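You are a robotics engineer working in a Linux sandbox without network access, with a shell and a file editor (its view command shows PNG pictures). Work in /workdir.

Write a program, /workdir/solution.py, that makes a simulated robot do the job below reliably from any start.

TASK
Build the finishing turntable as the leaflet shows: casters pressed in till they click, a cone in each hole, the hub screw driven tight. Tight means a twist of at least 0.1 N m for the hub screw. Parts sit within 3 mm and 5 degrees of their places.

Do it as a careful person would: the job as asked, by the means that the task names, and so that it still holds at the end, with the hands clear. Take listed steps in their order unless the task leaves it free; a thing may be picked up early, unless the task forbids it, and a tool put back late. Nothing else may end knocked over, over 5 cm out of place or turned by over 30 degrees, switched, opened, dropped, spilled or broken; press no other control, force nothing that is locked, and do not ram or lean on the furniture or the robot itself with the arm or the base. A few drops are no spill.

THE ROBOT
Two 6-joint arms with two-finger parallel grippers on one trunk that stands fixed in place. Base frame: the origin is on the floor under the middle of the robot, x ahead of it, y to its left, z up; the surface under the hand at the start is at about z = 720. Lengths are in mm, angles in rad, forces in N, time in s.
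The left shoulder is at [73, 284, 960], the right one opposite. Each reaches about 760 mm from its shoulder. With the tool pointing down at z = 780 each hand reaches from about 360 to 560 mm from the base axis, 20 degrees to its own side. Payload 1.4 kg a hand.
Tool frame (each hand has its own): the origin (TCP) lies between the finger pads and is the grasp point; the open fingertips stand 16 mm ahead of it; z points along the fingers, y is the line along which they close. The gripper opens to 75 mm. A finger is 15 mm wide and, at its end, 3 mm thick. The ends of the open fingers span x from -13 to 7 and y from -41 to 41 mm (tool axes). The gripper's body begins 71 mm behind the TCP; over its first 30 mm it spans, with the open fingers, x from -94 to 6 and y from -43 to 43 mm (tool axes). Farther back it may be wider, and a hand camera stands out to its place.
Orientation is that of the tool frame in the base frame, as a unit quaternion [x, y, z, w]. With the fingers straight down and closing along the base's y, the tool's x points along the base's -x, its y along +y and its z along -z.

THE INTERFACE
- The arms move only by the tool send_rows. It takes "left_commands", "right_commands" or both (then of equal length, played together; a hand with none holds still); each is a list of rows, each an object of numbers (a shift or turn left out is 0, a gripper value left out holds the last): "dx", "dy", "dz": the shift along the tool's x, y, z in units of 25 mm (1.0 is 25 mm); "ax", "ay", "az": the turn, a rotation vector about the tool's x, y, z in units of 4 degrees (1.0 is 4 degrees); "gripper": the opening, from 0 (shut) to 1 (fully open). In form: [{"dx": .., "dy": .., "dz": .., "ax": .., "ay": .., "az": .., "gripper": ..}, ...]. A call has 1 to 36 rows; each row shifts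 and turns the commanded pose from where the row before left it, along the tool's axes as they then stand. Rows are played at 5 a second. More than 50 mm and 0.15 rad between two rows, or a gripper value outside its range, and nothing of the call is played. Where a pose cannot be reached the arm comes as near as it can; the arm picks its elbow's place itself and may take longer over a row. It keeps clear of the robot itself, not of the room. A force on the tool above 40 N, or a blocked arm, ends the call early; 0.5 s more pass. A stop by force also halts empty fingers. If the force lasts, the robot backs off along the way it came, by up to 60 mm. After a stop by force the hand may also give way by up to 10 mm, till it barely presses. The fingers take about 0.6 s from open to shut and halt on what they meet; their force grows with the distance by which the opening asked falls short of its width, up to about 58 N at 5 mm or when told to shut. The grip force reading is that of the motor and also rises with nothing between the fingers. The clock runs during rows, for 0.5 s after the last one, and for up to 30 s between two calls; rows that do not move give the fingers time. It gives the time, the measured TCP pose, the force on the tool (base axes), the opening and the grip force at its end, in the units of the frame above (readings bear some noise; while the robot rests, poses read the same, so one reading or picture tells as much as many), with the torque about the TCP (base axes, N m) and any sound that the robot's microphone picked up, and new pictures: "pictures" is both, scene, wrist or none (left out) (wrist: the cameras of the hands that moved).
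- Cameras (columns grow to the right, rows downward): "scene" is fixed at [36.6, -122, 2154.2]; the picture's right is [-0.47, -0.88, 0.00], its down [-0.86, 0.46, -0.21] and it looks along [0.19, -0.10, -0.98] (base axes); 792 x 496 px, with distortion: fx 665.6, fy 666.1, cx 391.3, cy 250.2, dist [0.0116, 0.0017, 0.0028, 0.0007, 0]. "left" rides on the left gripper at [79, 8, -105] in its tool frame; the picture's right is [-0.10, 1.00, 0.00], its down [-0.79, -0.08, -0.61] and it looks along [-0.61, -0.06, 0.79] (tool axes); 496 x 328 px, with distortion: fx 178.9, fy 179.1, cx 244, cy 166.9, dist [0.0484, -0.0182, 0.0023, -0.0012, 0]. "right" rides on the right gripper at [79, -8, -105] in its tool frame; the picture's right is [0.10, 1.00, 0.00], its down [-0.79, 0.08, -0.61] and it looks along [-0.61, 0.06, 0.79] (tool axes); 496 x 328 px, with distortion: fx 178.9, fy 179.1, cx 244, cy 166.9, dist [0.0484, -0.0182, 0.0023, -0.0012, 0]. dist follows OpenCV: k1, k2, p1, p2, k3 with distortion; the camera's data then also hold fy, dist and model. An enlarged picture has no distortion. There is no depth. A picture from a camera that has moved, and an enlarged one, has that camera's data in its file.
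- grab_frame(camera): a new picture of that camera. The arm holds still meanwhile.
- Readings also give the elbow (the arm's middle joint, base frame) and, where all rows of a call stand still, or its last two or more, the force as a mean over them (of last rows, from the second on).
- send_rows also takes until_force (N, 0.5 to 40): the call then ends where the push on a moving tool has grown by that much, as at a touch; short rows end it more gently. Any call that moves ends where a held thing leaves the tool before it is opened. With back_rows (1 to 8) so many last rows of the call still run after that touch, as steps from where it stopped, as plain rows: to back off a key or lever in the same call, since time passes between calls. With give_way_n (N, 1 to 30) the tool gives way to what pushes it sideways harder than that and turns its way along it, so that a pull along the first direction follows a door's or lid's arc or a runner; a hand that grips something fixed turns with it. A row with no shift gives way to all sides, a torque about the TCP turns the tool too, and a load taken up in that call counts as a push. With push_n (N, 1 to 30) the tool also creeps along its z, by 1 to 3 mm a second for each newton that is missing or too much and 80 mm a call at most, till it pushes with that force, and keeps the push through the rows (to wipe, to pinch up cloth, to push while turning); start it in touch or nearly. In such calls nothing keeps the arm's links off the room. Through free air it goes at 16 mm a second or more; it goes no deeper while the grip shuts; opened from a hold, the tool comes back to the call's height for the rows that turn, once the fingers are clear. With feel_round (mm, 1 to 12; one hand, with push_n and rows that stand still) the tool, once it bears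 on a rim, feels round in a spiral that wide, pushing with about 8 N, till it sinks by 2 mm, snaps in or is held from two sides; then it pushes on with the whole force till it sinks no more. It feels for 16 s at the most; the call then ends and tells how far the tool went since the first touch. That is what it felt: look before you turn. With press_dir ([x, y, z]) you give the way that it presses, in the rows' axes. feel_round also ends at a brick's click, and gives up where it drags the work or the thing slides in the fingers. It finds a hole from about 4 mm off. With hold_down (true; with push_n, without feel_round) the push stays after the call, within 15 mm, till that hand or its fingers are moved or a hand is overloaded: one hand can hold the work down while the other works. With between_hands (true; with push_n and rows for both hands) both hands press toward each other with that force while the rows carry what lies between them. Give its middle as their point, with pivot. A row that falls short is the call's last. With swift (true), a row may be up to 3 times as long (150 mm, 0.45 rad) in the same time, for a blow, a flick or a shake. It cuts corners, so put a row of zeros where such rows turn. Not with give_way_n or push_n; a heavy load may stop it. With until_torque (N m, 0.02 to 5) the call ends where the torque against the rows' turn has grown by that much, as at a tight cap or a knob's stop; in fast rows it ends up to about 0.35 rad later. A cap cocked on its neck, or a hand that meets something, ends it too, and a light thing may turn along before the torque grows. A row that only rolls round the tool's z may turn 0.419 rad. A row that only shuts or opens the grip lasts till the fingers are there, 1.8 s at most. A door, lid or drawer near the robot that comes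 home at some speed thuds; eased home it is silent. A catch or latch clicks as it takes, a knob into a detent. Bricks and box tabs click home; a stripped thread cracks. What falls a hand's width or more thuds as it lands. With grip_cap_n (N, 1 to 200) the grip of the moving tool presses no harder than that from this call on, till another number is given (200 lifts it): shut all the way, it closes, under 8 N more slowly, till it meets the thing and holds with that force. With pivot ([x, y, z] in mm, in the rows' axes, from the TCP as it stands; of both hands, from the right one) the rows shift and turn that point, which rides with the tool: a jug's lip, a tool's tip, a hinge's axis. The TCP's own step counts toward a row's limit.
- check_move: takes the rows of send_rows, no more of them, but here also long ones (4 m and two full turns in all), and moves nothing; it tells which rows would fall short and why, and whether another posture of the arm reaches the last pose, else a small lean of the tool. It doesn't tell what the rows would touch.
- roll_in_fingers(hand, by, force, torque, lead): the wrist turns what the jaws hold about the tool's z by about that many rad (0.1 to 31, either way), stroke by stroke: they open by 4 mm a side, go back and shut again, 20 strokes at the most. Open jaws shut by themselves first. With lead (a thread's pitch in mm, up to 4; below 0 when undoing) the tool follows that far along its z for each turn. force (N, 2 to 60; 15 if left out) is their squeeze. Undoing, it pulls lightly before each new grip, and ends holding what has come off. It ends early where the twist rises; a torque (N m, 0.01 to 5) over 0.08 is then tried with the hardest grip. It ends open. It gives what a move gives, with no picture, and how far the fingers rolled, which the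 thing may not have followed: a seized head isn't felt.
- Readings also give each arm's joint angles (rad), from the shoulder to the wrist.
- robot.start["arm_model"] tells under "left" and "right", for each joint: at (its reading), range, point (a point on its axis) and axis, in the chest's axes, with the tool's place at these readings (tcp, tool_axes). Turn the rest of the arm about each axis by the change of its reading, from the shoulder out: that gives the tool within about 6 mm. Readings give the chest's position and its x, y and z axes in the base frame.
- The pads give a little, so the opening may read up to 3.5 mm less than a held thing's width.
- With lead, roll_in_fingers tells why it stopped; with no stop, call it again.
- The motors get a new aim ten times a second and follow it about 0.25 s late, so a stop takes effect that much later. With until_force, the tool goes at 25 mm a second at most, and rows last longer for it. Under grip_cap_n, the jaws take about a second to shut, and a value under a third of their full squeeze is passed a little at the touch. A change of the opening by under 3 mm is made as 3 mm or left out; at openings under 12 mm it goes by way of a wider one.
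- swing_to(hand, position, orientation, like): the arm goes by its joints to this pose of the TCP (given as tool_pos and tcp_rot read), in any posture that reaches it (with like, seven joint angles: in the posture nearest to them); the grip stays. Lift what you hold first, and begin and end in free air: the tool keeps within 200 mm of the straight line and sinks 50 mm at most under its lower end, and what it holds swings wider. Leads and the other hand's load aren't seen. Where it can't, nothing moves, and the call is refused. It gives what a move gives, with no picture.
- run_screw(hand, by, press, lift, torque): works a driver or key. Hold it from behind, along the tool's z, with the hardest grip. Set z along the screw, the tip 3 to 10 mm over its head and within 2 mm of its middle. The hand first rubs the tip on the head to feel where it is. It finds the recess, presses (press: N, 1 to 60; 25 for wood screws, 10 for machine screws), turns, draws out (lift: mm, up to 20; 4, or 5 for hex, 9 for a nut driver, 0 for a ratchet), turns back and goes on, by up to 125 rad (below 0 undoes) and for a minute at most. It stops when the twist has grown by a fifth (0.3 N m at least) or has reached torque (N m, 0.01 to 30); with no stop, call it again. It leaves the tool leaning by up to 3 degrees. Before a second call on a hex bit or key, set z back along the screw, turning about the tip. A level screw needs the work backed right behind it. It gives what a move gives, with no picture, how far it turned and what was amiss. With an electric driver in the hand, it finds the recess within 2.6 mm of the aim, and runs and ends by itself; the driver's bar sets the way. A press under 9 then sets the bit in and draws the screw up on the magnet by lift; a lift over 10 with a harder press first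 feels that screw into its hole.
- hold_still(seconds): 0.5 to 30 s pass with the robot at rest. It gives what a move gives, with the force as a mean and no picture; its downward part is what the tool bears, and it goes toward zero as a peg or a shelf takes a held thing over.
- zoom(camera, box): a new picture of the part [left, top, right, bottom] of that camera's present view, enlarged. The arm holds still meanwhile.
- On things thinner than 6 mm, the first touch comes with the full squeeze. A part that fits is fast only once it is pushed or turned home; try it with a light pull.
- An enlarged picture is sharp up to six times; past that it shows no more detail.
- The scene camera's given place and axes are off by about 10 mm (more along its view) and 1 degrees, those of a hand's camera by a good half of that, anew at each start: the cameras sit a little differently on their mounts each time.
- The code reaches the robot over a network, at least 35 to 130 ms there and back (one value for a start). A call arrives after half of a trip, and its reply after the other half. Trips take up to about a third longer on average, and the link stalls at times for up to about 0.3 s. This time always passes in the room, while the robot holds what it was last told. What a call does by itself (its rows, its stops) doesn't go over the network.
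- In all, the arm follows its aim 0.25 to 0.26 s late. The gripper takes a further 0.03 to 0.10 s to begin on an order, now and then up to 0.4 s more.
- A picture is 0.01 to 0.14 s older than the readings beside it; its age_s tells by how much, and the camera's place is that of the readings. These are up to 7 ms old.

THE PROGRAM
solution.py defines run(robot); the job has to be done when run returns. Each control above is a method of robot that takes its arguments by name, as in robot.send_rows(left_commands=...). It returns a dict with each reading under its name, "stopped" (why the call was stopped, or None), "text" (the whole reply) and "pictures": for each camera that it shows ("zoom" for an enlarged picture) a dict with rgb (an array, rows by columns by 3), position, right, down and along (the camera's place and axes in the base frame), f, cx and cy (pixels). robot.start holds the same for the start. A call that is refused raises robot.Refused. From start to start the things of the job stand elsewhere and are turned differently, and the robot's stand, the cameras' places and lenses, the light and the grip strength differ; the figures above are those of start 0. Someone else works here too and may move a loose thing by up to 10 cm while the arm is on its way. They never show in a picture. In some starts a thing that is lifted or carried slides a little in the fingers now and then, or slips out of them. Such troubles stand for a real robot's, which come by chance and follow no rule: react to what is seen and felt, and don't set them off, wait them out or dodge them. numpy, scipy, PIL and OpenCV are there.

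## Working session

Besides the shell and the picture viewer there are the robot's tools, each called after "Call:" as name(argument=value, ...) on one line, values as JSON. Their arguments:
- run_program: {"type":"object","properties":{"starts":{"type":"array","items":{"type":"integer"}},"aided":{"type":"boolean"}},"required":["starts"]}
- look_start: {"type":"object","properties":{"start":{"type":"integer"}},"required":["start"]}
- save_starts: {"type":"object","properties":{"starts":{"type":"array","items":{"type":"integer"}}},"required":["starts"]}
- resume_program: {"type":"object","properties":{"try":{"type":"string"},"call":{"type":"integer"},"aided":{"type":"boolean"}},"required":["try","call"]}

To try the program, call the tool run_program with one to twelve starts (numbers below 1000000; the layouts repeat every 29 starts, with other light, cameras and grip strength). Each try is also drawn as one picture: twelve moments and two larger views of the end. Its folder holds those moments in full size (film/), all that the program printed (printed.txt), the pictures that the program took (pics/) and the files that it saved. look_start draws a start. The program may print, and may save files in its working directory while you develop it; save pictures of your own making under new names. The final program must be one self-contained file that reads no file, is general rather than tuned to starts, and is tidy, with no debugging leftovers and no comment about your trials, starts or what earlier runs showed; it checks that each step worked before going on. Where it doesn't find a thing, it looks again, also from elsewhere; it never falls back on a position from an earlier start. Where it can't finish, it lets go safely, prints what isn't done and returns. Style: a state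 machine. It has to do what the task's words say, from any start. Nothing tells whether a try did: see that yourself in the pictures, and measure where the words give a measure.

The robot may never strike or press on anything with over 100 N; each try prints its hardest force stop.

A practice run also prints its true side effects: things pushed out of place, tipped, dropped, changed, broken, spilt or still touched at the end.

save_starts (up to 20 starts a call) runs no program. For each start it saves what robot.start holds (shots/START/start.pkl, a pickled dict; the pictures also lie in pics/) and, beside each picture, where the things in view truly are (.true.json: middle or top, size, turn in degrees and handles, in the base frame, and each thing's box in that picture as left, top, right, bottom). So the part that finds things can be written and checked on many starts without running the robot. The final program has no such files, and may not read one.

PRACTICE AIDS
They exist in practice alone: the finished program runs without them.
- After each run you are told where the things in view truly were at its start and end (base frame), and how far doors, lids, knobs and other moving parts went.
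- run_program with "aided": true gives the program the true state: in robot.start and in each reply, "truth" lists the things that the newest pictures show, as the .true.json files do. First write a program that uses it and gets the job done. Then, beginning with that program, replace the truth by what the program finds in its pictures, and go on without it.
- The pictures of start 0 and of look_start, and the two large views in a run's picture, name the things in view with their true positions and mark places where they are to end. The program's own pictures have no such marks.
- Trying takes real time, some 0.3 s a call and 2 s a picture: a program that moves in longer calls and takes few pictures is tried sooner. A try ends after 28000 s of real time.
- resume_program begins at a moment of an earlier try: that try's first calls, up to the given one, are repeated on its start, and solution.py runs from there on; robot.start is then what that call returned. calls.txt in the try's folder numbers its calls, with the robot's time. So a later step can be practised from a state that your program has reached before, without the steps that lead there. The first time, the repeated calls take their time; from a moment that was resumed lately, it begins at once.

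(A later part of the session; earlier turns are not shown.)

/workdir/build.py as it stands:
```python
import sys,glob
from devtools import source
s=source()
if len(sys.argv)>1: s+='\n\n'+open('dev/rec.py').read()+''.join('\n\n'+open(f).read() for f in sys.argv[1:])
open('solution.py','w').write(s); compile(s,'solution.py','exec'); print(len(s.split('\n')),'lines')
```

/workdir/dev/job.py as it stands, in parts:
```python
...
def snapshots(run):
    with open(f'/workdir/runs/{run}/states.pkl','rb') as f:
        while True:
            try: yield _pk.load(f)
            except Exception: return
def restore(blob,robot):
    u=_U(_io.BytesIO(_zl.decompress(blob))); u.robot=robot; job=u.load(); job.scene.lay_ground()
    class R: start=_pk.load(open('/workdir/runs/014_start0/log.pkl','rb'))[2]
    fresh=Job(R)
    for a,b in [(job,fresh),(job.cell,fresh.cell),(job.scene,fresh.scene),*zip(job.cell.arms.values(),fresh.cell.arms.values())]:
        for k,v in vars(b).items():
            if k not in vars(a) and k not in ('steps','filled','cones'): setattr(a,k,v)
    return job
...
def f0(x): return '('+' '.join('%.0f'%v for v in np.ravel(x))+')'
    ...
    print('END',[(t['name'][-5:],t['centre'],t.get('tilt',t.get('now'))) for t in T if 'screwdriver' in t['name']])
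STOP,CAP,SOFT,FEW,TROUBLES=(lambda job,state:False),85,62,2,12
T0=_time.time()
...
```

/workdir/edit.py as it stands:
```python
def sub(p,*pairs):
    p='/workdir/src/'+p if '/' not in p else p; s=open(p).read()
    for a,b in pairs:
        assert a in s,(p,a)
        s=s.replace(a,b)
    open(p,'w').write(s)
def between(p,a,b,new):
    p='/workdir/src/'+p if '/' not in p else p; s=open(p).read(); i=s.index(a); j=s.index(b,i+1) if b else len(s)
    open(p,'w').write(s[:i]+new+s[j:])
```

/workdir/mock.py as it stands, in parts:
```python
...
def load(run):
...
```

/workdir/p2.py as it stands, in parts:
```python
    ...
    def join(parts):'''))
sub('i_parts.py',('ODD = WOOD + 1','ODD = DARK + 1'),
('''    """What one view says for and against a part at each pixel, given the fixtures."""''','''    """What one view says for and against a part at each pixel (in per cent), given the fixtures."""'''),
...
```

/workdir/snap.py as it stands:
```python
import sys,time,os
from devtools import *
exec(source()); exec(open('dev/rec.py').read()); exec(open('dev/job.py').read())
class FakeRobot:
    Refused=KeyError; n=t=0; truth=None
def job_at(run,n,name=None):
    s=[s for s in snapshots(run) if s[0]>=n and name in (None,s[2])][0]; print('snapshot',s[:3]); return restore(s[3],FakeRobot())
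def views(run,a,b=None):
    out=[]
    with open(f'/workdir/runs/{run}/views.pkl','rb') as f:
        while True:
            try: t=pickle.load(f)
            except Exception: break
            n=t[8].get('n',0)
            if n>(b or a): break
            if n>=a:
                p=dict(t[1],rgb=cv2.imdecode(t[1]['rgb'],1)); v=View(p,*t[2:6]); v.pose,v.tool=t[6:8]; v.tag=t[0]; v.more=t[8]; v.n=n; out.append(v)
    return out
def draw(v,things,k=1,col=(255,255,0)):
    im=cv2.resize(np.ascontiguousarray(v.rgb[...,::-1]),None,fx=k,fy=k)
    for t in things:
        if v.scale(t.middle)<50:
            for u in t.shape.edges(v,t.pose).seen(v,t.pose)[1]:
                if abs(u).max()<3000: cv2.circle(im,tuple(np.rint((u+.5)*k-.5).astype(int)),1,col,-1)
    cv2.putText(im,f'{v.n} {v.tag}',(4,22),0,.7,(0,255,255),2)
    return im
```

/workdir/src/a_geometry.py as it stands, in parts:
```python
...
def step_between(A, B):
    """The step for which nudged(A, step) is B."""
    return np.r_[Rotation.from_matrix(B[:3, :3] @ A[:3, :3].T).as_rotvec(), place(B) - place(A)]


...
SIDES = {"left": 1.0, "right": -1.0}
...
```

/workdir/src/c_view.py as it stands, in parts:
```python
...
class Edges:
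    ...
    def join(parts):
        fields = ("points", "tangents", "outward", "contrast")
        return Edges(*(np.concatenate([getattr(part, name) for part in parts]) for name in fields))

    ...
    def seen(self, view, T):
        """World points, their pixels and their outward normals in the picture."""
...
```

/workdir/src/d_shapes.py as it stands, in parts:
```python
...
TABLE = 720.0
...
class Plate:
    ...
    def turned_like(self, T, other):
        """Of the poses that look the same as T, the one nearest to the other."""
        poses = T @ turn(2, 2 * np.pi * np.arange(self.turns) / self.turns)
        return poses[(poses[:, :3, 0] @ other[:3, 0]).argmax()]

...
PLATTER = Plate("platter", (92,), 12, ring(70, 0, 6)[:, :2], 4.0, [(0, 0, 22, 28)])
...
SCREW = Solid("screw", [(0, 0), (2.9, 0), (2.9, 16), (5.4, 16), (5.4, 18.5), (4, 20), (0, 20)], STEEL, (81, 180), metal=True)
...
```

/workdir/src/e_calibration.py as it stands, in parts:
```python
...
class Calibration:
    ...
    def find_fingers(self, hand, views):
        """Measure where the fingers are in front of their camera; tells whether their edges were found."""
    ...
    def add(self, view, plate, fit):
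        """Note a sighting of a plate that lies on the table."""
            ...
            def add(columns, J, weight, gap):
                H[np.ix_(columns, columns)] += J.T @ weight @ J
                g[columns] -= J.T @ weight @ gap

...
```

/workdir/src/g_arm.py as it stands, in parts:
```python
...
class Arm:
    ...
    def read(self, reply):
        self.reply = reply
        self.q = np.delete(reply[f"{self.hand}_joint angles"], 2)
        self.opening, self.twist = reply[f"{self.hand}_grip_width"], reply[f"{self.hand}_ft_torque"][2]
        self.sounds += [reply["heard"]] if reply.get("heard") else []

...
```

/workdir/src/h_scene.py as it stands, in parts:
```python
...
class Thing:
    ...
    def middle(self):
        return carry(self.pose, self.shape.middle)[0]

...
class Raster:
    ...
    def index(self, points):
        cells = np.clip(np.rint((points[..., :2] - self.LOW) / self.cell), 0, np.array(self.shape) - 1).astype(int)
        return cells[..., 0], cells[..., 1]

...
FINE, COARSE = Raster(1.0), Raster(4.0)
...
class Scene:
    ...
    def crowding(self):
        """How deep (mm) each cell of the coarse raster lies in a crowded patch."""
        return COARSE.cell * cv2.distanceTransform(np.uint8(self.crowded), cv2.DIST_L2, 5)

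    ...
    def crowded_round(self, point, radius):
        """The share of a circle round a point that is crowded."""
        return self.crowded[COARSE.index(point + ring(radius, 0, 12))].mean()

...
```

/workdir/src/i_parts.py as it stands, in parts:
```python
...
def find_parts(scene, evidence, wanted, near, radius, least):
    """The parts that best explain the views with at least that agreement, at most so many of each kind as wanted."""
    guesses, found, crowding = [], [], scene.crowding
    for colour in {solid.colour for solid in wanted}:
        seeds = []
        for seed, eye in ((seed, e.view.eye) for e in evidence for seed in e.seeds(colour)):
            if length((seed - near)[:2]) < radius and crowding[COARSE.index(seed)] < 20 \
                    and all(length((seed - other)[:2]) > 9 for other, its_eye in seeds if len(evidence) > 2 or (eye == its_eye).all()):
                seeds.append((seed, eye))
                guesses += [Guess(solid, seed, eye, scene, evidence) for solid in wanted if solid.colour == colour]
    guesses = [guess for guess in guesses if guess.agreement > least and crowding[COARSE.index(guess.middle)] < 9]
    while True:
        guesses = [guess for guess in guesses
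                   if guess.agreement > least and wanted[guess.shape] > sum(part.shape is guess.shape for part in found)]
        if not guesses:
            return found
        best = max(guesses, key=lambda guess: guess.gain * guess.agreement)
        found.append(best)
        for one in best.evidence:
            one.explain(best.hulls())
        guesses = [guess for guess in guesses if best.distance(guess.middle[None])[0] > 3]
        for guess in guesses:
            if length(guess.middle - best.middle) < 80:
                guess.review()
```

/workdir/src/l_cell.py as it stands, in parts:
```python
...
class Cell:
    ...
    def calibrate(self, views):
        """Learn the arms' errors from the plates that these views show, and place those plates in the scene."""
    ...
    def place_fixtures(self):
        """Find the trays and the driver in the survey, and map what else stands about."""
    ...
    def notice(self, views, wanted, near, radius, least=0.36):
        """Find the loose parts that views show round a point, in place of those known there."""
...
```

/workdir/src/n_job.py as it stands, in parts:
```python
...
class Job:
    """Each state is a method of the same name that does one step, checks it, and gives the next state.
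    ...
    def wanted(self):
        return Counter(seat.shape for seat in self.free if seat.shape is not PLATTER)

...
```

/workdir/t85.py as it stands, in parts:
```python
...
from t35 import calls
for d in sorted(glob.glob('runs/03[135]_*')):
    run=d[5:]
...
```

```bash
cd /workdir && cat > t86.py <<'EOF'
exec(open('snap.py').read())
import glob
# every part that went into EXAMINE: distance to the crowded patches, and whether it was then carried
rows=[]
for d in sorted(glob.glob('runs/03[135]_*')):
    run=d[5:]; A=list(snapshots(run)); seen=set()
    for i,s in enumerate(A):
        if s[2]!='EXAMINE': continue
        job=restore(s[3],FakeRobot()); p=job.part
        if p.shape is PLATTER or p.agreement==2.0: continue
        key=(p.shape.name,tuple(np.round(p.middle[:2]/15)))
        nxt=[x[2] for x in A[i+1:i+5]]
        ok=nxt[:3]==['PLAN','TAKE','CARRY']
        sc=job.scene; D=COARSE.cell*cv2.distanceTransform(np.uint8(~sc.crowded),cv2.DIST_L2,5)
        dist=D[COARSE.index(p.middle)]
        fb=None
        if nxt[:1]==['PLAN']:
            j2=restore(A[i+1][3],FakeRobot()); fb=np.allclose(j2.part.pose,p.pose)
        if (dist<60 or not ok and p.shape is SCREW) and key not in seen or fb: print(run,s[0],p.shape.name,f0(p.middle),'a%.2f'%p.agreement,'d%.0f'%dist,'FALLBACK' if fb else '',nxt[:3] if not ok else 'ok')
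        seen.add(key)
EOF
python t86.py 2>&1 | cut -c1-130
```

```text
031_start1 128 caster (278 -280 732) a1.25 d39  ok
031_start1 483 caster (677 34 732) a0.84 d24  ['SEARCH', 'CHOOSE', 'SEARCH']
031_start12 168 caster (219 -282 732) a1.12 d24  ok
031_start12 608 sleeve (249 -102 742) a0.78 d52  ok
031_start14 364 caster (228 -218 732) a1.29 d40  ['PLAN', 'TAKE', 'RECOVER']
031_start14 429 caster (229 -217 732) a1.39 d40  ['PLAN', 'TAKE', 'RECOVER']
031_start15 61 caster (214 -152 732) a1.57 d16  ['PLAN', 'RECOVER', 'CHOOSE']
031_start15 252 caster (236 -30 733) a0.98 d40  ok
031_start15 417 cone (251 16 745) a1.14 d56  ok
031_start17 158 caster (257 -381 733) a1.09 d56  ok
031_start17 318 sleeve (226 -107 741) a0.93 d28  ok
031_start17 385 cone (425 -695 744) a1.22 d48  ok
031_start17 511 cone (211 -556 731) a1.00 d18  ok
031_start17 702 washer (237 -19 724) a1.10 d36  ok
031_start18 443 caster (275 -222 732) a1.19 d36  ok
031_start18 810 cone (285 -84 743) a1.03 d44  ok
031_start18 874 washer (283 114 724) a1.13 d40  ['PLAN', 'TAKE', 'RECOVER']
031_start22 307 caster (252 -33 732) a1.17 d56  ok
031_start22 343 caster (609 -0 732) a1.04 d48  ok
031_start3 63 caster (231 -183 732) a1.46 d32  ok
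031_start3 175 caster (248 -85 732) a1.24 d48  ok
031_start3 435 cone (248 8 743) a1.04 d48  ok
031_start3 696 washer (252 98 724) a1.12 d52  ok
031_start3 773 screw (202 -7 731) a0.86 d0  ['SEARCH', 'CHOOSE', 'EXAMINE']
031_start4 103 caster (287 -433 733) a1.48 d44  ok
031_start4 646 cone (298 -244 744) a1.19 d52  ok
031_start4 1082 washer (299 -181 724) a1.15 d56  ok
031_start8 230 caster (256 -279 732) a1.20 d52  ok
031_start8 356 caster (541 -394 731) a0.95 d20  ['PLAN', 'TAKE', 'RECOVER']
033_start1 97 caster (279 -280 732) a1.27 d38  ok
033_start1 633 cone (293 -12 742) a1.09 d52  ok
033_start1 703 washer (281 215 726) a1.05 d40  ok
033_start14 318 caster (229 -217 731) a1.03 d40  ['PLAN', 'TAKE', 'RECOVER']
033_start16 460 sleeve (231 298 740) a0.89 d32  ok
033_start16 529 cone (241 -135 746) a1.08 d44  ok
033_start16 902 screw (333 43 725) a1.05 d138  ['PLAN', 'TAKE', 'RECOVER']
033_start18 120 caster (275 -223 732) a1.24 d36  ok
033_start18 538 cone (286 -84 743) a1.06 d44  ok
033_start18 664 washer (283 114 724) a1.13 d40  ok
033_start20 62 caster (454 -417 732) a1.42 d57  ok
033_start20 523 cone (247 -98 744) a1.08 d44  ok
033_start20 588 cone (242 -186 744) a1.00 d36  ['SEARCH', 'CHOOSE', 'EXAMINE']
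033_start20 599 cone (230 -240 732) a1.14 d26  ok
033_start20 744 screw (293 307 748) a1.07 d88  ['PLAN', 'TAKE', 'RECOVER']
033_start20 755 screw (201 -120 725) a0.78 d0 FALLBACK ['PLAN', 'TAKE', 'RECOVER']
033_start23 245 caster (227 -347 732) a1.46 d32  ok
033_start23 279 caster (234 -19 730) a1.18 d40  ok
033_start23 387 cone (233 -93 745) a1.17 d40  ok
033_start23 546 cone (212 -315 731) a1.14 d20  ok
033_start24 271 caster (243 -118 731) a1.28 d56  ok
033_start24 354 caster (217 -276 733) a1.07 d24  ok
033_start24 746 washer (226 60 725) a1.22 d40  ok
033_start24 799 screw (229 -28 724) a0.55 d40  ok
033_start26 341 sleeve (243 262 742) a0.97 d36  ok
033_start26 970 screw (207 295 731) a0.46 d0  ['CHOOSE', 'EXAMINE', 'PLAN']
033_start26 975 screw (661 28 725) a0.81 d6 FALLBACK ['PLAN', 'TAKE', 'RECOVER']
033_start26 997 screw (661 28 725) a0.81 d6 FALLBACK ['PLAN', 'RECOVER', 'CHOOSE']
033_start26 1030 screw (665 152 724) a0.55 d20  ['SEARCH', 'CHOOSE', 'EXAMINE']
033_start26 1042 screw (663 107 725) a0.55 d26  ['SEARCH', 'CHOOSE', 'EXAMINE']
033_start26 1055 screw (664 123 724) a0.53 d35  ['SEARCH', 'CHOOSE', 'EXAMINE']
033_start26 1081 screw (664 128 725) a0.40 d37  ['CHOOSE', 'SEARCH', 'CHOOSE']
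033_start26 1101 screw (766 370 724) a0.60 d16  ['SEARCH', 'CHOOSE', 'SEARCH']
033_start27 104 caster (245 -210 732) a1.29 d48  ok
033_start27 158 caster (243 -47 731) a1.20 d48  ok
033_start27 287 caster (619 -52 732) a0.90 d42  ok
033_start27 672 washer (235 32 724) a1.16 d40  ok
033_start28 729 cone (237 -271 743) a0.85 d44  ok
033_start4 105 caster (286 -433 733) a1.41 d45  ok
033_start4 504 cone (297 -244 743) a1.01 d52  ok
033_start4 640 washer (296 -181 724) a1.12 d52  ok
033_start5 228 caster (237 -196 733) a1.26 d36  ok
033_start5 376 sleeve (219 364 743) a0.86 d24  ok
033_start5 557 cone (220 -4 743) a1.04 d20  ok
035_start29 140 caster (224 -527 732) a1.27 d28  ['PLAN', 'TAKE', 'RECOVER']
035_start29 332 caster (224 -527 732) a1.48 d28 FALLBACK ['PLAN', 'TAKE', 'RECOVER']
035_start29 354 caster (244 -595 732) a1.47 d48  ok
035_start29 851 washer (236 -44 724) a1.06 d32  ok
035_start31 64 caster (346 -355 732) a1.52 d54  ok
035_start31 224 caster (223 -43 732) a1.21 d28  ok
035_start31 406 caster (682 -100 734) a1.03 d31  ['PLAN', 'RECOVER', 'CHOOSE']
035_start31 429 caster (683 -97 731) a0.99 d26  ['PLAN', 'RECOVER', 'CHOOSE']
035_start31 472 caster (682 -97 732) a0.87 d26  ['PLAN', 'RECOVER', 'CHOOSE']
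035_start35 102 caster (237 -339 732) a1.23 d44  ok
035_start35 268 caster (236 -229 731) a1.04 d40  ok
035_start35 462 cone (607 -101 744) a1.06 d55  ok
035_start35 758 screw (229 7 725) a1.05 d32  ok
035_start35 802 screw (197 -253 724) a0.77 d4 FALLBACK ['PLAN', 'TAKE', 'RECOVER']
035_start36 525 sleeve (370 450 730) a0.35 d33  ['CHOOSE', 'SEARCH', 'CHOOSE']
035_start36 1069 cone (324 -411 745) a1.27 d58  ok
035_start36 1299 washer (309 12 725) a1.19 d39  ok
035_start36 1358 screw (510 -605 731) a0.36 d0  ['CHOOSE', 'EXAMINE', 'PLAN']
035_start38 319 caster (341 -278 731) a1.45 d53  ok
035_start38 497 cone (332 -223 744) a1.04 d40  ok
035_start38 529 cone (330 -332 744) a1.00 d57  ok
035_start38 905 screw (752 -112 725) a0.93 d14 FALLBACK ['PLAN', 'RECOVER', 'CHOOSE']
035_start38 911 screw (287 -223 724) a0.39 d0  ['CHOOSE', 'EXAMINE', 'PLAN']
035_start38 919 screw (752 -112 725) a0.93 d14 FALLBACK ['PLAN', 'RECOVER', 'CHOOSE']
035_start38 969 screw (390 38 749) a1.09 d100  ['PLAN', 'RECOVER', 'CHOOSE']
035_start38 978 screw (388 37 749) a0.79 d96  ['PLAN', 'RECOVER', 'CHOOSE']
035_start38 1030 screw (768 165 725) a0.69 d6 FALLBACK ['PLAN', 'RECOVER', 'CHOOSE']
035_start38 1041 screw (768 165 725) a0.69 d6 FALLBACK ['PLAN', 'RECOVER', 'CHOOSE']
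035_start38 1086 screw (532 424 725) a0.70 d4 FALLBACK ['PLAN', 'RECOVER', 'CHOOSE']
035_start38 1097 screw (532 424 725) a0.70 d4 FALLBACK ['PLAN', 'RECOVER']
035_start39 62 caster (279 -164 731) a1.37 d46  ok
035_start39 232 caster (656 -97 732) a0.96 d36  ok
035_start39 297 caster (276 -42 732) a1.39 d40  ok
035_start40 313 caster (238 -295 732) a1.24 d44  ok
035_start40 354 caster (231 40 732) a1.20 d40  ok
035_start40 538 sleeve (238 185 744) a0.91 d52  ok
035_start40 828 washer (242 384 734) a1.44 d56  ok
035_start40 892 screw (192 205 731) a0.67 d4 FALLBACK ['PLAN', 'TAKE', 'RECOVER']
035_start40 909 screw (316 14 726) a0.91 d124  ['PLAN', 'TAKE', 'RECOVER']
035_start40 921 screw (191 70 724) a0.85 d4 FALLBACK ['PLAN', 'TAKE', 'RECOVER']
035_start40 934 screw (188 377 723) a0.43 d0  ['CHOOSE', 'EXAMINE', 'CHOOSE']
035_start40 938 screw (191 -291 725) a0.36 d0  ['CHOOSE', 'EXAMINE', 'PLAN']
035_start40 943 screw (192 205 731) a0.67 d4 FALLBACK ['PLAN', 'TAKE', 'RECOVER']
035_start42 141 caster (263 -90 731) a1.22 d49  ok
035_start42 227 caster (261 80 731) a1.11 d48  ok
035_start42 270 caster (602 49 732) a0.67 d44  ok
035_start42 418 cone (257 -191 744) a1.00 d42  ok
035_start42 707 screw (214 87 724) a0.82 d0 FALLBACK ['PLAN', 'TAKE', 'RECOVER']
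035_start42 729 screw (338 353 724) a0.72 d124  ['PLAN', 'TAKE', 'RECOVER']
035_start42 748 screw (214 87 724) a0.82 d0 FALLBACK ['PLAN', 'TAKE', 'RECOVER']
035_start48 938 cone (504 -627 732) a1.09 d24  ok
035_start48 1442 cone (573 526 743) a0.66 d4  ['RECOVER', 'CHOOSE', 'EXAMINE']
035_start50 62 caster (275 -326 732) a1.48 d36  ok
035_start50 285 caster (292 -145 731) a1.29 d52  ok
035_start51 61 caster (609 1 734) a1.36 d48  ok
035_start51 200 caster (253 -33 732) a1.26 d56  ok
035_start54 60 caster (234 -419 732) a1.39 d28  ok
035_start54 539 cone (250 -242 743) a1.02 d44  ok
035_start54 703 washer (232 26 725) a1.19 d28  ok
```

```bash
cd /workdir && cat > e2.py <<'EOF'
from edit import *
sub('i_parts.py',
 ('''at most so many of each kind as wanted."""''','''at most so many of each kind as wanted.
    So small a thing as the screw can't be told from the fringe of a crowded patch."""'''),
 ('''and crowding[COARSE.index(guess.middle)] < 9]''','''and crowding[COARSE.index(guess.middle)] < 9
               and not (guess.shape is SCREW and scene.crowded_round(guess.middle, 16))]'''))
EOF
python e2.py; sl(){ echo "== $1"; awk -v a=$2 -v b=$3 '/^#/{n=substr($1,2)+0} n>=a && n<=b' runs/$1/out.txt | cut -c1-150; }; sl 033_start16 902 925; sl 033_start20 744 754; sl 035_start40 909 920; sl 035_start35 758 801
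```

```text
== 033_start16
#902 1531s cpu254 CHOOSE screw 1
#902 1531s cpu254 EXAMINE screw 1
    found 1s screw(334 42 724)t81 a1.34 
#907 1544s cpu255 PLAN screw 1
    plan 0s right cost 13.6 seat(455 103 783) t0 slant 41/40 open 24.8
#907 1544s cpu255 TAKE screw 1
    reloc (-0.0 1.3 1.0)
    reloc (-2.6 -0.4 -0.0)
    steer 4 (-1.5 0.3 -3.0) -> (0.9 -0.2 0.0)  J3 2.16
    grip 9.4
TAKE: the right arm was stopped: row 2 (row 2: the arm would meet the robot's body; short by 7.0 mm and 0.0 rad)
#919 1569s cpu256 RECOVER screw 1
#925 1576s cpu256 CARRY screw 1
    held 0.71 (1.3 -0.0 12.1) lean 39.5 -0.0 h 18.6 w 9.4
    plan 0s right cost 4.8 seat(455 103 783) t0 slant 40/40 open 9.4
    plate platter 0.69 sight 0.72 (0.2 -2.0 -0.3 -1.1) #929
== 033_start20
#744 1307s cpu238 CHOOSE screw 1
#744 1307s cpu238 EXAMINE screw 1
    found 0s screw(292 299 746)t41 a0.81 
    found 1s screw(291 300 742)t14 a0.86 
#748 1318s cpu240 PLAN screw 1
    plan 0s left cost 1.9 seat(534 24 784) t0 slant 11/25 open 24.8
#748 1318s cpu241 TAKE screw 1
    reloc None
TAKE: the screw isn't under the hand
#750 1325s cpu241 RECOVER screw 1
== 035_start40
#909 1434s cpu253 CHOOSE screw 1
#909 1434s cpu253 EXAMINE screw 1
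    found 0s screw(315 12 724)t81 a0.99 
#913 1445s cpu253 PLAN screw 1
    plan 1s left cost 23.9 seat(505 101 783) t0 slant 36/45 open 24.8
#913 1445s cpu255 TAKE screw 1
TAKE: the left arm was stopped: row 33 (row 33: the arm would meet the robot's body; short by 7.0 mm and 0.0 rad)
#914 1456s cpu256 RECOVER screw 1
== 035_start35
#758 1378s cpu169 CHOOSE screw 1
#758 1378s cpu169 EXAMINE screw 1
    found 1s screw(230 7 723)t81 a0.97 
#763 1400s cpu171 PLAN screw 1
    plan 1s left cost 58.9 TABLE(423 195 723) t81 slant 24/24 open 24.8
#763 1400s cpu172 TAKE screw 1
    reloc (-0.7 -1.2 -0.1)
    reloc (0.8 0.3 0.4)
    steer 5 (1.5 0.2 -3.5) -> (1.0 0.4 -1.6)  J3 1.25
    grip 9.3
#775 1418s cpu173 CARRY screw 1
    held 0.52 (-0.3 0.6 13.2) lean 96.7 0.1 h 20.4 w 9.3
    plan 1s left cost 41.5 TABLE(423 195 723) t81 slant 24/16 open 9.3
#777 1426s cpu174 SET_DOWN screw 1
#782 1434s cpu174 CHOOSE screw 1
#782 1434s cpu174 EXAMINE screw 1
    found 0s screw(426 202 725)t81 a0.91 
#786 1443s cpu174 PLAN screw 1
    plan 0s left cost 11.3 seat(440 -155 784) t0 slant 36/45 open 24.8
#786 1443s cpu175 TAKE screw 1
    reloc (-1.0 0.6 -0.0)
    reloc (1.1 0.9 -0.1)
    steer 5 (0.9 -0.1 -6.3) -> (1.2 0.5 -5.0)  J3 1.12
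TAKE: the fingers don't get round the screw
#796 1463s cpu175 RECOVER screw 1
```

```bash
cd /workdir && python build.py dev/job.py && cat t77.py | head -30; cat t83.py | head -20
```

```text
3297 lines
exec(open('snap.py').read())
for run in sys.argv[1:]:
    job=restore(next(snapshots(run))[3],FakeRobot()); cal=job.cell.calibration
    V=[v for v in views(run,0,70) if v.tag=='SURVEY']
    print(run)
    for v in V:
        cal.locate(v)
        holes=find_holes(v,TABLE+18)
        for plate in (CASTER_TRAY,CONE_TRAY):
            fit=find_plate(plate,v,holes,TABLE)
            if fit: print(' ',v.n,v.hand,plate.name,'sup %.2f sight %.2f'%(fit.support,fit.in_sight),f0(place(fit.pose)),'h%.0f'%np.degrees(np.arctan2(fit.pose[1,0],fit.pose[0,0])),[len(m[0]) for m in match_holes(plate,holes,4)])
exec(open('snap.py').read())
from t35 import calls
np.set_printoptions(precision=3,suppress=True,linewidth=200)
run=sys.argv[1]
job=restore(next(snapshots(run))[3],FakeRobot()); cal=job.cell.calibration
for h in SIDES: print(h,((cal.values[h]-cal.MEAN)/cal.SPREAD).round(1))
print([ (p.name,s) for p,s in cal.latest.items()],[f0(place(s)) for s in cal.spots])
for s in cal.sightings:
    T=cal.camera(*s[:3])@s[4]; print(s[0],s[3],f1(step_between(cal.spots[s[3]],T)*[57,57,57,1,1,1]))
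T={}
for n,c in calls(run):
    if n>110: break
    for t in c[2].get('truth',[]) or []:
        if any(k in t['name'] for k in('base','platter','tray','screwdriver')):
            key=(t['name'],tuple(np.round(t['centre'],-1)))
            if key not in T: T[key]=n; print(n,t['name'],t['centre'],t.get('yaw'))
for s,t in job.scene.fixtures.items(): print(s.name,f0(place(t.pose)))
```

```bash
cd /workdir && cat > t87.py <<'EOF'
exec(open('snap.py').read())
from t35 import calls
# replay the survey of a run on its recorded views
for run in sys.argv[1:]:
    old=restore(next(snapshots(run))[3],FakeRobot())
    class R: start=pickle.load(open(f'/workdir/runs/{run}/log.pkl','rb'))[2]
    job=Job(R); cell=job.cell; t0=time.process_time()
    V=[v for v in views(run,0,80) if v.tag=='SURVEY']
    cell.calibrate(V[:24]); cell.place_fixtures()
    rest=V[24:]
    for h in SIDES:
        vs=[v for v in rest if v.hand==h]; cell.calibration.find_fingers(h,vs); cell.calibrate(vs)
    cell.place_fixtures()
    cell.notice(cell.survey, job.wanted, np.array([200.0, -130.0, TABLE]), 720, 0.15)
    sc=job.scene
    print(run,len(V),'->',len(cell.survey),'%.0fs'%(time.process_time()-t0),' '.join('%s%s'%(s.name[:4]+s.name[-4:],f0(step_between(old.scene.fixtures[s].pose,s.turned_like(t.pose,old.scene.fixtures[s].pose) if hasattr(s,'turned_like') else t.pose)[2:5]*[57.3,1,1])) if s in old.scene.fixtures else s.name+' NEW' for s,t in sc.fixtures.items()),[s.name for s in old.scene.fixtures if s not in sc.fixtures])
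    print('    ',dict(Counter(p.shape.name for p in sc.loose)),[(p.shape.name,f0(p.middle),'%.2f'%p.agreement) for p in sc.loose if p.shape is SCREW or p.agreement<0.6])
EOF
(python t87.py 035_start36 035_start48 035_start50 035_start38 035_start40 033_start14 > o1.txt 2>&1 &); python t87.py 035_start42 033_start1 033_start4 033_start20 035_start35 033_start26 > o2.txt 2>&1; sleep 5; cat o1.txt o2.txt
```

```text
035_start42 32 -> 32 58s basebase(0 0 0) plattter(0 0 0) drivlock(0 0 0) driviver(0 0 0) casttray(-0 -0 -0) conetray(-0 0 -0) hub tray(0 0 0) []
     {'washer': 1, 'cone': 6, 'caster': 6, 'sleeve': 1, 'screw': 1} [('screw', '(338 353 724)', '0.72')]
033_start1 32 -> 32 72s basebase(0 0 0) plattter(0 0 0) drivlock(0 0 0) driviver(0 0 0) casttray(-0 0 0) conetray(0 0 -0) hub tray(0 0 0) []
     {'cone': 6, 'washer': 1, 'caster': 6, 'sleeve': 1, 'screw': 1} [('screw', '(553 -21 724)', '1.11')]
033_start4 32 -> 32 70s basebase(0 0 0) plattter(0 0 0) drivlock(0 0 0) driviver(0 0 0) casttray(0 -0 0) conetray(-0 0 -0) hub tray(0 0 0) []
     {'washer': 1, 'cone': 6, 'caster': 6, 'sleeve': 1, 'screw': 1} [('screw', '(497 17 724)', '1.49')]
033_start20 32 -> 32 88s basebase(0 0 0) plattter(0 0 0) drivlock(0 0 0) driviver(0 0 0) casttray(-0 -0 0) conetray(0 0 0) hub tray(-0 -0 0) []
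     {'cone': 6, 'washer': 1, 'caster': 6, 'sleeve': 1, 'screw': 1} [('screw', '(406 -46 724)', '1.18')]
035_start35 32 -> 32 53s basebase(0 0 0) plattter(0 0 0) drivlock(0 0 0) driviver(0 0 0) casttray(-0 -0 -0) conetray(0 0 -0) hub tray(0 0 0) []
     {'cone': 6, 'washer': 1, 'caster': 6, 'sleeve': 1, 'screw': 1} [('screw', '(229 7 725)', '1.05')]
033_start26 32 -> 32 57s basebase(0 0 0) plattter(0 0 0) drivlock(0 0 0) driviver(0 0 0) casttray(-0 -0 -0) conetray(-0 0 -0) hub tray(0 0 1) []
     {'cone': 6, 'washer': 1, 'caster': 6, 'sleeve': 1, 'screw': 1} [('screw', '(277 115 724)', '1.60')]
```

```bash
cd /workdir && sleep 20; cat o1.txt; grep -h "screw" runs/033_start20/out.txt | head -12 | cut -c1-200 | tail -11;  grep -h "screw" runs/033_start26/out.txt | cut -c1-120 | tail -n +2| head -30
```

```text
035_start36 48 -> 46 48s basebase(0 -4 -1) plattter(-3 51 -17) casttray(0 -3 -1) conetray(0 -3 -0) hub tray(0 -4 -1) drivlock(0 -3 -0) driviver(2 -3 0) []
     {'washer': 1, 'cone': 6, 'caster': 6, 'sleeve': 1, 'screw': 1} [('screw', '(355 201 724)', '1.00')]
035_start48 32 -> 32 56s plattter(-0 0 -0) basebase(-0 -0 0) drivlock(-0 0 -0) driviver(1 -0 0) casttray(-90 -26 26) conetray(-0 0 -0) hub tray(-0 0 0) []
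     {'washer': 1, 'cone': 6, 'caster': 6, 'sleeve': 1, 'screw': 1} [('screw', '(576 -287 725)', '1.50')]
035_start50 32 -> 32 50s basebase(0 0 0) plattter(0 -0 0) drivlock(0 -1 -0) driviver(1 -1 -0) casttray(-0 0 0) conetray(-90 -29 30) hub tray(0 -0 0) []
     {'cone': 6, 'washer': 1, 'sleeve': 1, 'caster': 6, 'screw': 1} [('screw', '(298 -20 724)', '1.12')]
035_start38 32 -> 32 68s basebase(0 0 0) plattter(0 0 0) drivlock(0 0 0) driviver(0 0 0) casttray(0 0 0) conetray(-0 0 -0) hub tray(0 0 0) []
     {'washer': 1, 'cone': 6, 'caster': 6, 'sleeve': 1, 'screw': 1} [('screw', '(388 37 742)', '1.08')]
035_start40 32 -> 32 109s basebase(0 0 0) plattter(0 0 0) drivlock(0 0 0) driviver(0 0 0) casttray(0 0 0) conetray(0 -0 0) hub tray(0 0 0) []
     {'cone': 6, 'caster': 6, 'washer': 1, 'sleeve': 1, 'screw': 1} [('screw', '(316 13 725)', '1.00')]
033_start14 32 -> 32 80s basebase(0 -0 0) plattter(0 -0 0) drivlock(0 -1 2) driviver(3 -1 2) casttray(90 -26 -29) conetray(0 0 0) hub tray(0 -0 0) []
     {'washer': 1, 'cone': 6, 'caster': 6, 'screw': 1, 'sleeve': 1} [('screw', '(586 69 724)', '1.33'), ('sleeve', '(499 217 743)', '0.58')]
    found 1s caster(387 8 732)t0 a1.20 T(384 8 732)t0; screw(405 -46 724)t81 a1.23 
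    found 0s cone(338 -46 744)t0 a1.20 T(334 -48 743)t0; screw(408 -45 724)t81 a0.48 
    found 1s cone(232 -238 732)t125 a0.79 T(228 -241 730)t115; screw(198 -155 724)t81 a0.54 
    found 3s cone(230 -240 732)t115 a1.14 T(228 -241 730)t115; screw(201 -120 725)t81 a0.78 
    found 3s cone(406 335 731)t115 a0.59 T(399 334 740)t35; screw(293 307 748)t4 a1.07 
#744 1307s cpu238 CHOOSE screw 1
#744 1307s cpu238 EXAMINE screw 1
    found 0s screw(292 299 746)t41 a0.81 
    found 1s screw(291 300 742)t14 a0.86 
#748 1318s cpu240 PLAN screw 1
#748 1318s cpu241 TAKE screw 1
    found 1s washer(301 255 743)t0 a1.28 T(294 259 742)t0; sleeve(243 262 744)t0 a1.36 T(236 265 743)t0; screw(207 295 7
#893 1467s cpu183 CHOOSE screw 1
#893 1467s cpu183 EXAMINE screw 1
    found 0s screw(277 116 725)t81 a1.25 
#898 1478s cpu184 PLAN screw 1
#898 1478s cpu184 TAKE screw 1
#910 1498s cpu185 CARRY screw 1
#913 1506s cpu185 INSERT screw 1
#948 1547s cpu187 CHECK screw 1
the screw doesn't sit in its place
#956 1561s cpu187 EXAMINE screw 1
#962 1574s cpu188 SEARCH screw 1
#963 1581s cpu189 SEARCH screw 1
#963 1581s cpu189 SEARCH screw 1
    found 1s screw(661 28 725)t81 a0.81 
#970 1589s cpu191 CHOOSE screw 1
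#970 1589s cpu191 EXAMINE screw 1
#975 1603s cpu193 CHOOSE screw 1
#975 1603s cpu193 EXAMINE screw 1
#980 1614s cpu193 PLAN screw 1
#980 1614s cpu194 TAKE screw 1
TAKE: the fingers don't get round the screw
#992 1640s cpu195 RECOVER screw 1
#997 1646s cpu195 CHOOSE screw 1
#997 1646s cpu195 EXAMINE screw 1
#1004 1663s cpu196 PLAN screw 1
PLAN: no hand can move the screw at [661.  28. 725.]
#1004 1663s cpu197 RECOVER screw 1
#1009 1670s cpu197 CHOOSE screw 1
#1009 1670s cpu197 EXAMINE screw 1
```

```bash
cd /workdir && sed -i 's/(lambda job,state:False),85,62,2,12/(lambda job,state:False),80,60,2,16/' dev/job.py && python build.py dev/job.py && python lint.py | tail -5; timeout 400 python mock.py 035_start39 > mock.log 2>&1; grep -v "^    " runs/m035_start39/out.txt 2>/dev/null | tail -14 | cut -c1-150; tail -8 mock.log | cut -c1-150; rm -rf runs/m035_start39
```

```text
3297 lines
unused param impatience detours
unused local desperate plan
unknown attrs ['Refused', 'send_rows', 'start', 'swing_to', 'zoom']
never used ['KIT', '__getitem__', 'check', 'choose', 'click', 'drive', 'examine', 'fetch_driver', 'finish', 'give_up', 'plan', 'recover', 'return_driver', 'search', 'seat_bit', 'set_down', 'straighten', 'take']
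long lines 19 total 3129
#924 2357s cpu144 RECOVER  0
#928 2363s cpu144 SEAT_BIT  0
SEAT_BIT: the bit didn't go into the recess
#1083 2830s cpu185 RECOVER  0
#1087 2836s cpu185 SEAT_BIT  0
SEAT_BIT: the bit didn't go into the recess
#1242 3303s cpu223 RECOVER  0
#1246 3309s cpu223 SEAT_BIT  0
#1247 3316s cpu223 GIVE_UP  0
#1247 3316s cpu223 RETURN_DRIVER  0
#1254 3332s cpu223 GIVE_UP  0
#1254 3332s cpu223 FINISH  0
Not done: the hub screw isn't tight
END t 3337 calls 1255 cpu 223
```

```bash
cd /workdir && echo 036 > batch && cp -r src bak/src_036 && cat dev/rec.py | head -40
```

```text
# ---- development harness
import pickle as _pk, sys as _sys, time as _time, traceback as _tb
np.set_printoptions(precision=2, suppress=True, linewidth=200)
class Recorder:
    def __init__(s, robot):
        s._r = robot; s.Refused = robot.Refused; s.start = robot.start; s.n = 0; s.t = 0.0; s.truth = robot.start.get('truth')
        s._f = open('log.pkl', 'wb'); _pk.dump(('start', {}, robot.start), s._f)
    def __getattr__(s, name):
        fn = getattr(s._r, name)
        def call(**k):
            try: r = fn(**k)
            except s.Refused as e:
                _pk.dump((name, k, str(e)), s._f); s._f.flush(); print('REFUSED', name, e); raise
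            s.n += 1; s.t = r.get('time_s', s.t); s.last = r
            if 'truth' in r and r['truth']: s.truth = r['truth']
            d = dict(r)
            if 'pictures' in d: d['pictures'] = {c: dict(p, rgb=cv2.imencode('.png', p['rgb'])[1]) for c, p in r['pictures'].items()}
            _pk.dump((name, k, d), s._f); s._f.flush()
            return r
        return call
def extra(reply):
    keys=('time_s','left_','right_','chest','truth')
    return ' | '.join(l for l in reply['text'].split('\n') if not l.startswith(keys))
def keep(tag, view, **more):
    with open('views.pkl','ab') as f:
        _pk.dump((tag, dict(rgb=cv2.imencode('.png', view.rgb)[1], f=view.focal, cx=view.centre[0], cy=view.centre[1]), view.hand, view.q, view.play, view.opening, view.pose, view.tool, more), f)
def run(robot):
    _sys.stdout=open('out.txt','w',buffering=1)
    robot=Recorder(robot)
    try: go(robot)
    except Exception: _tb.print_exc(file=_sys.stdout)
```

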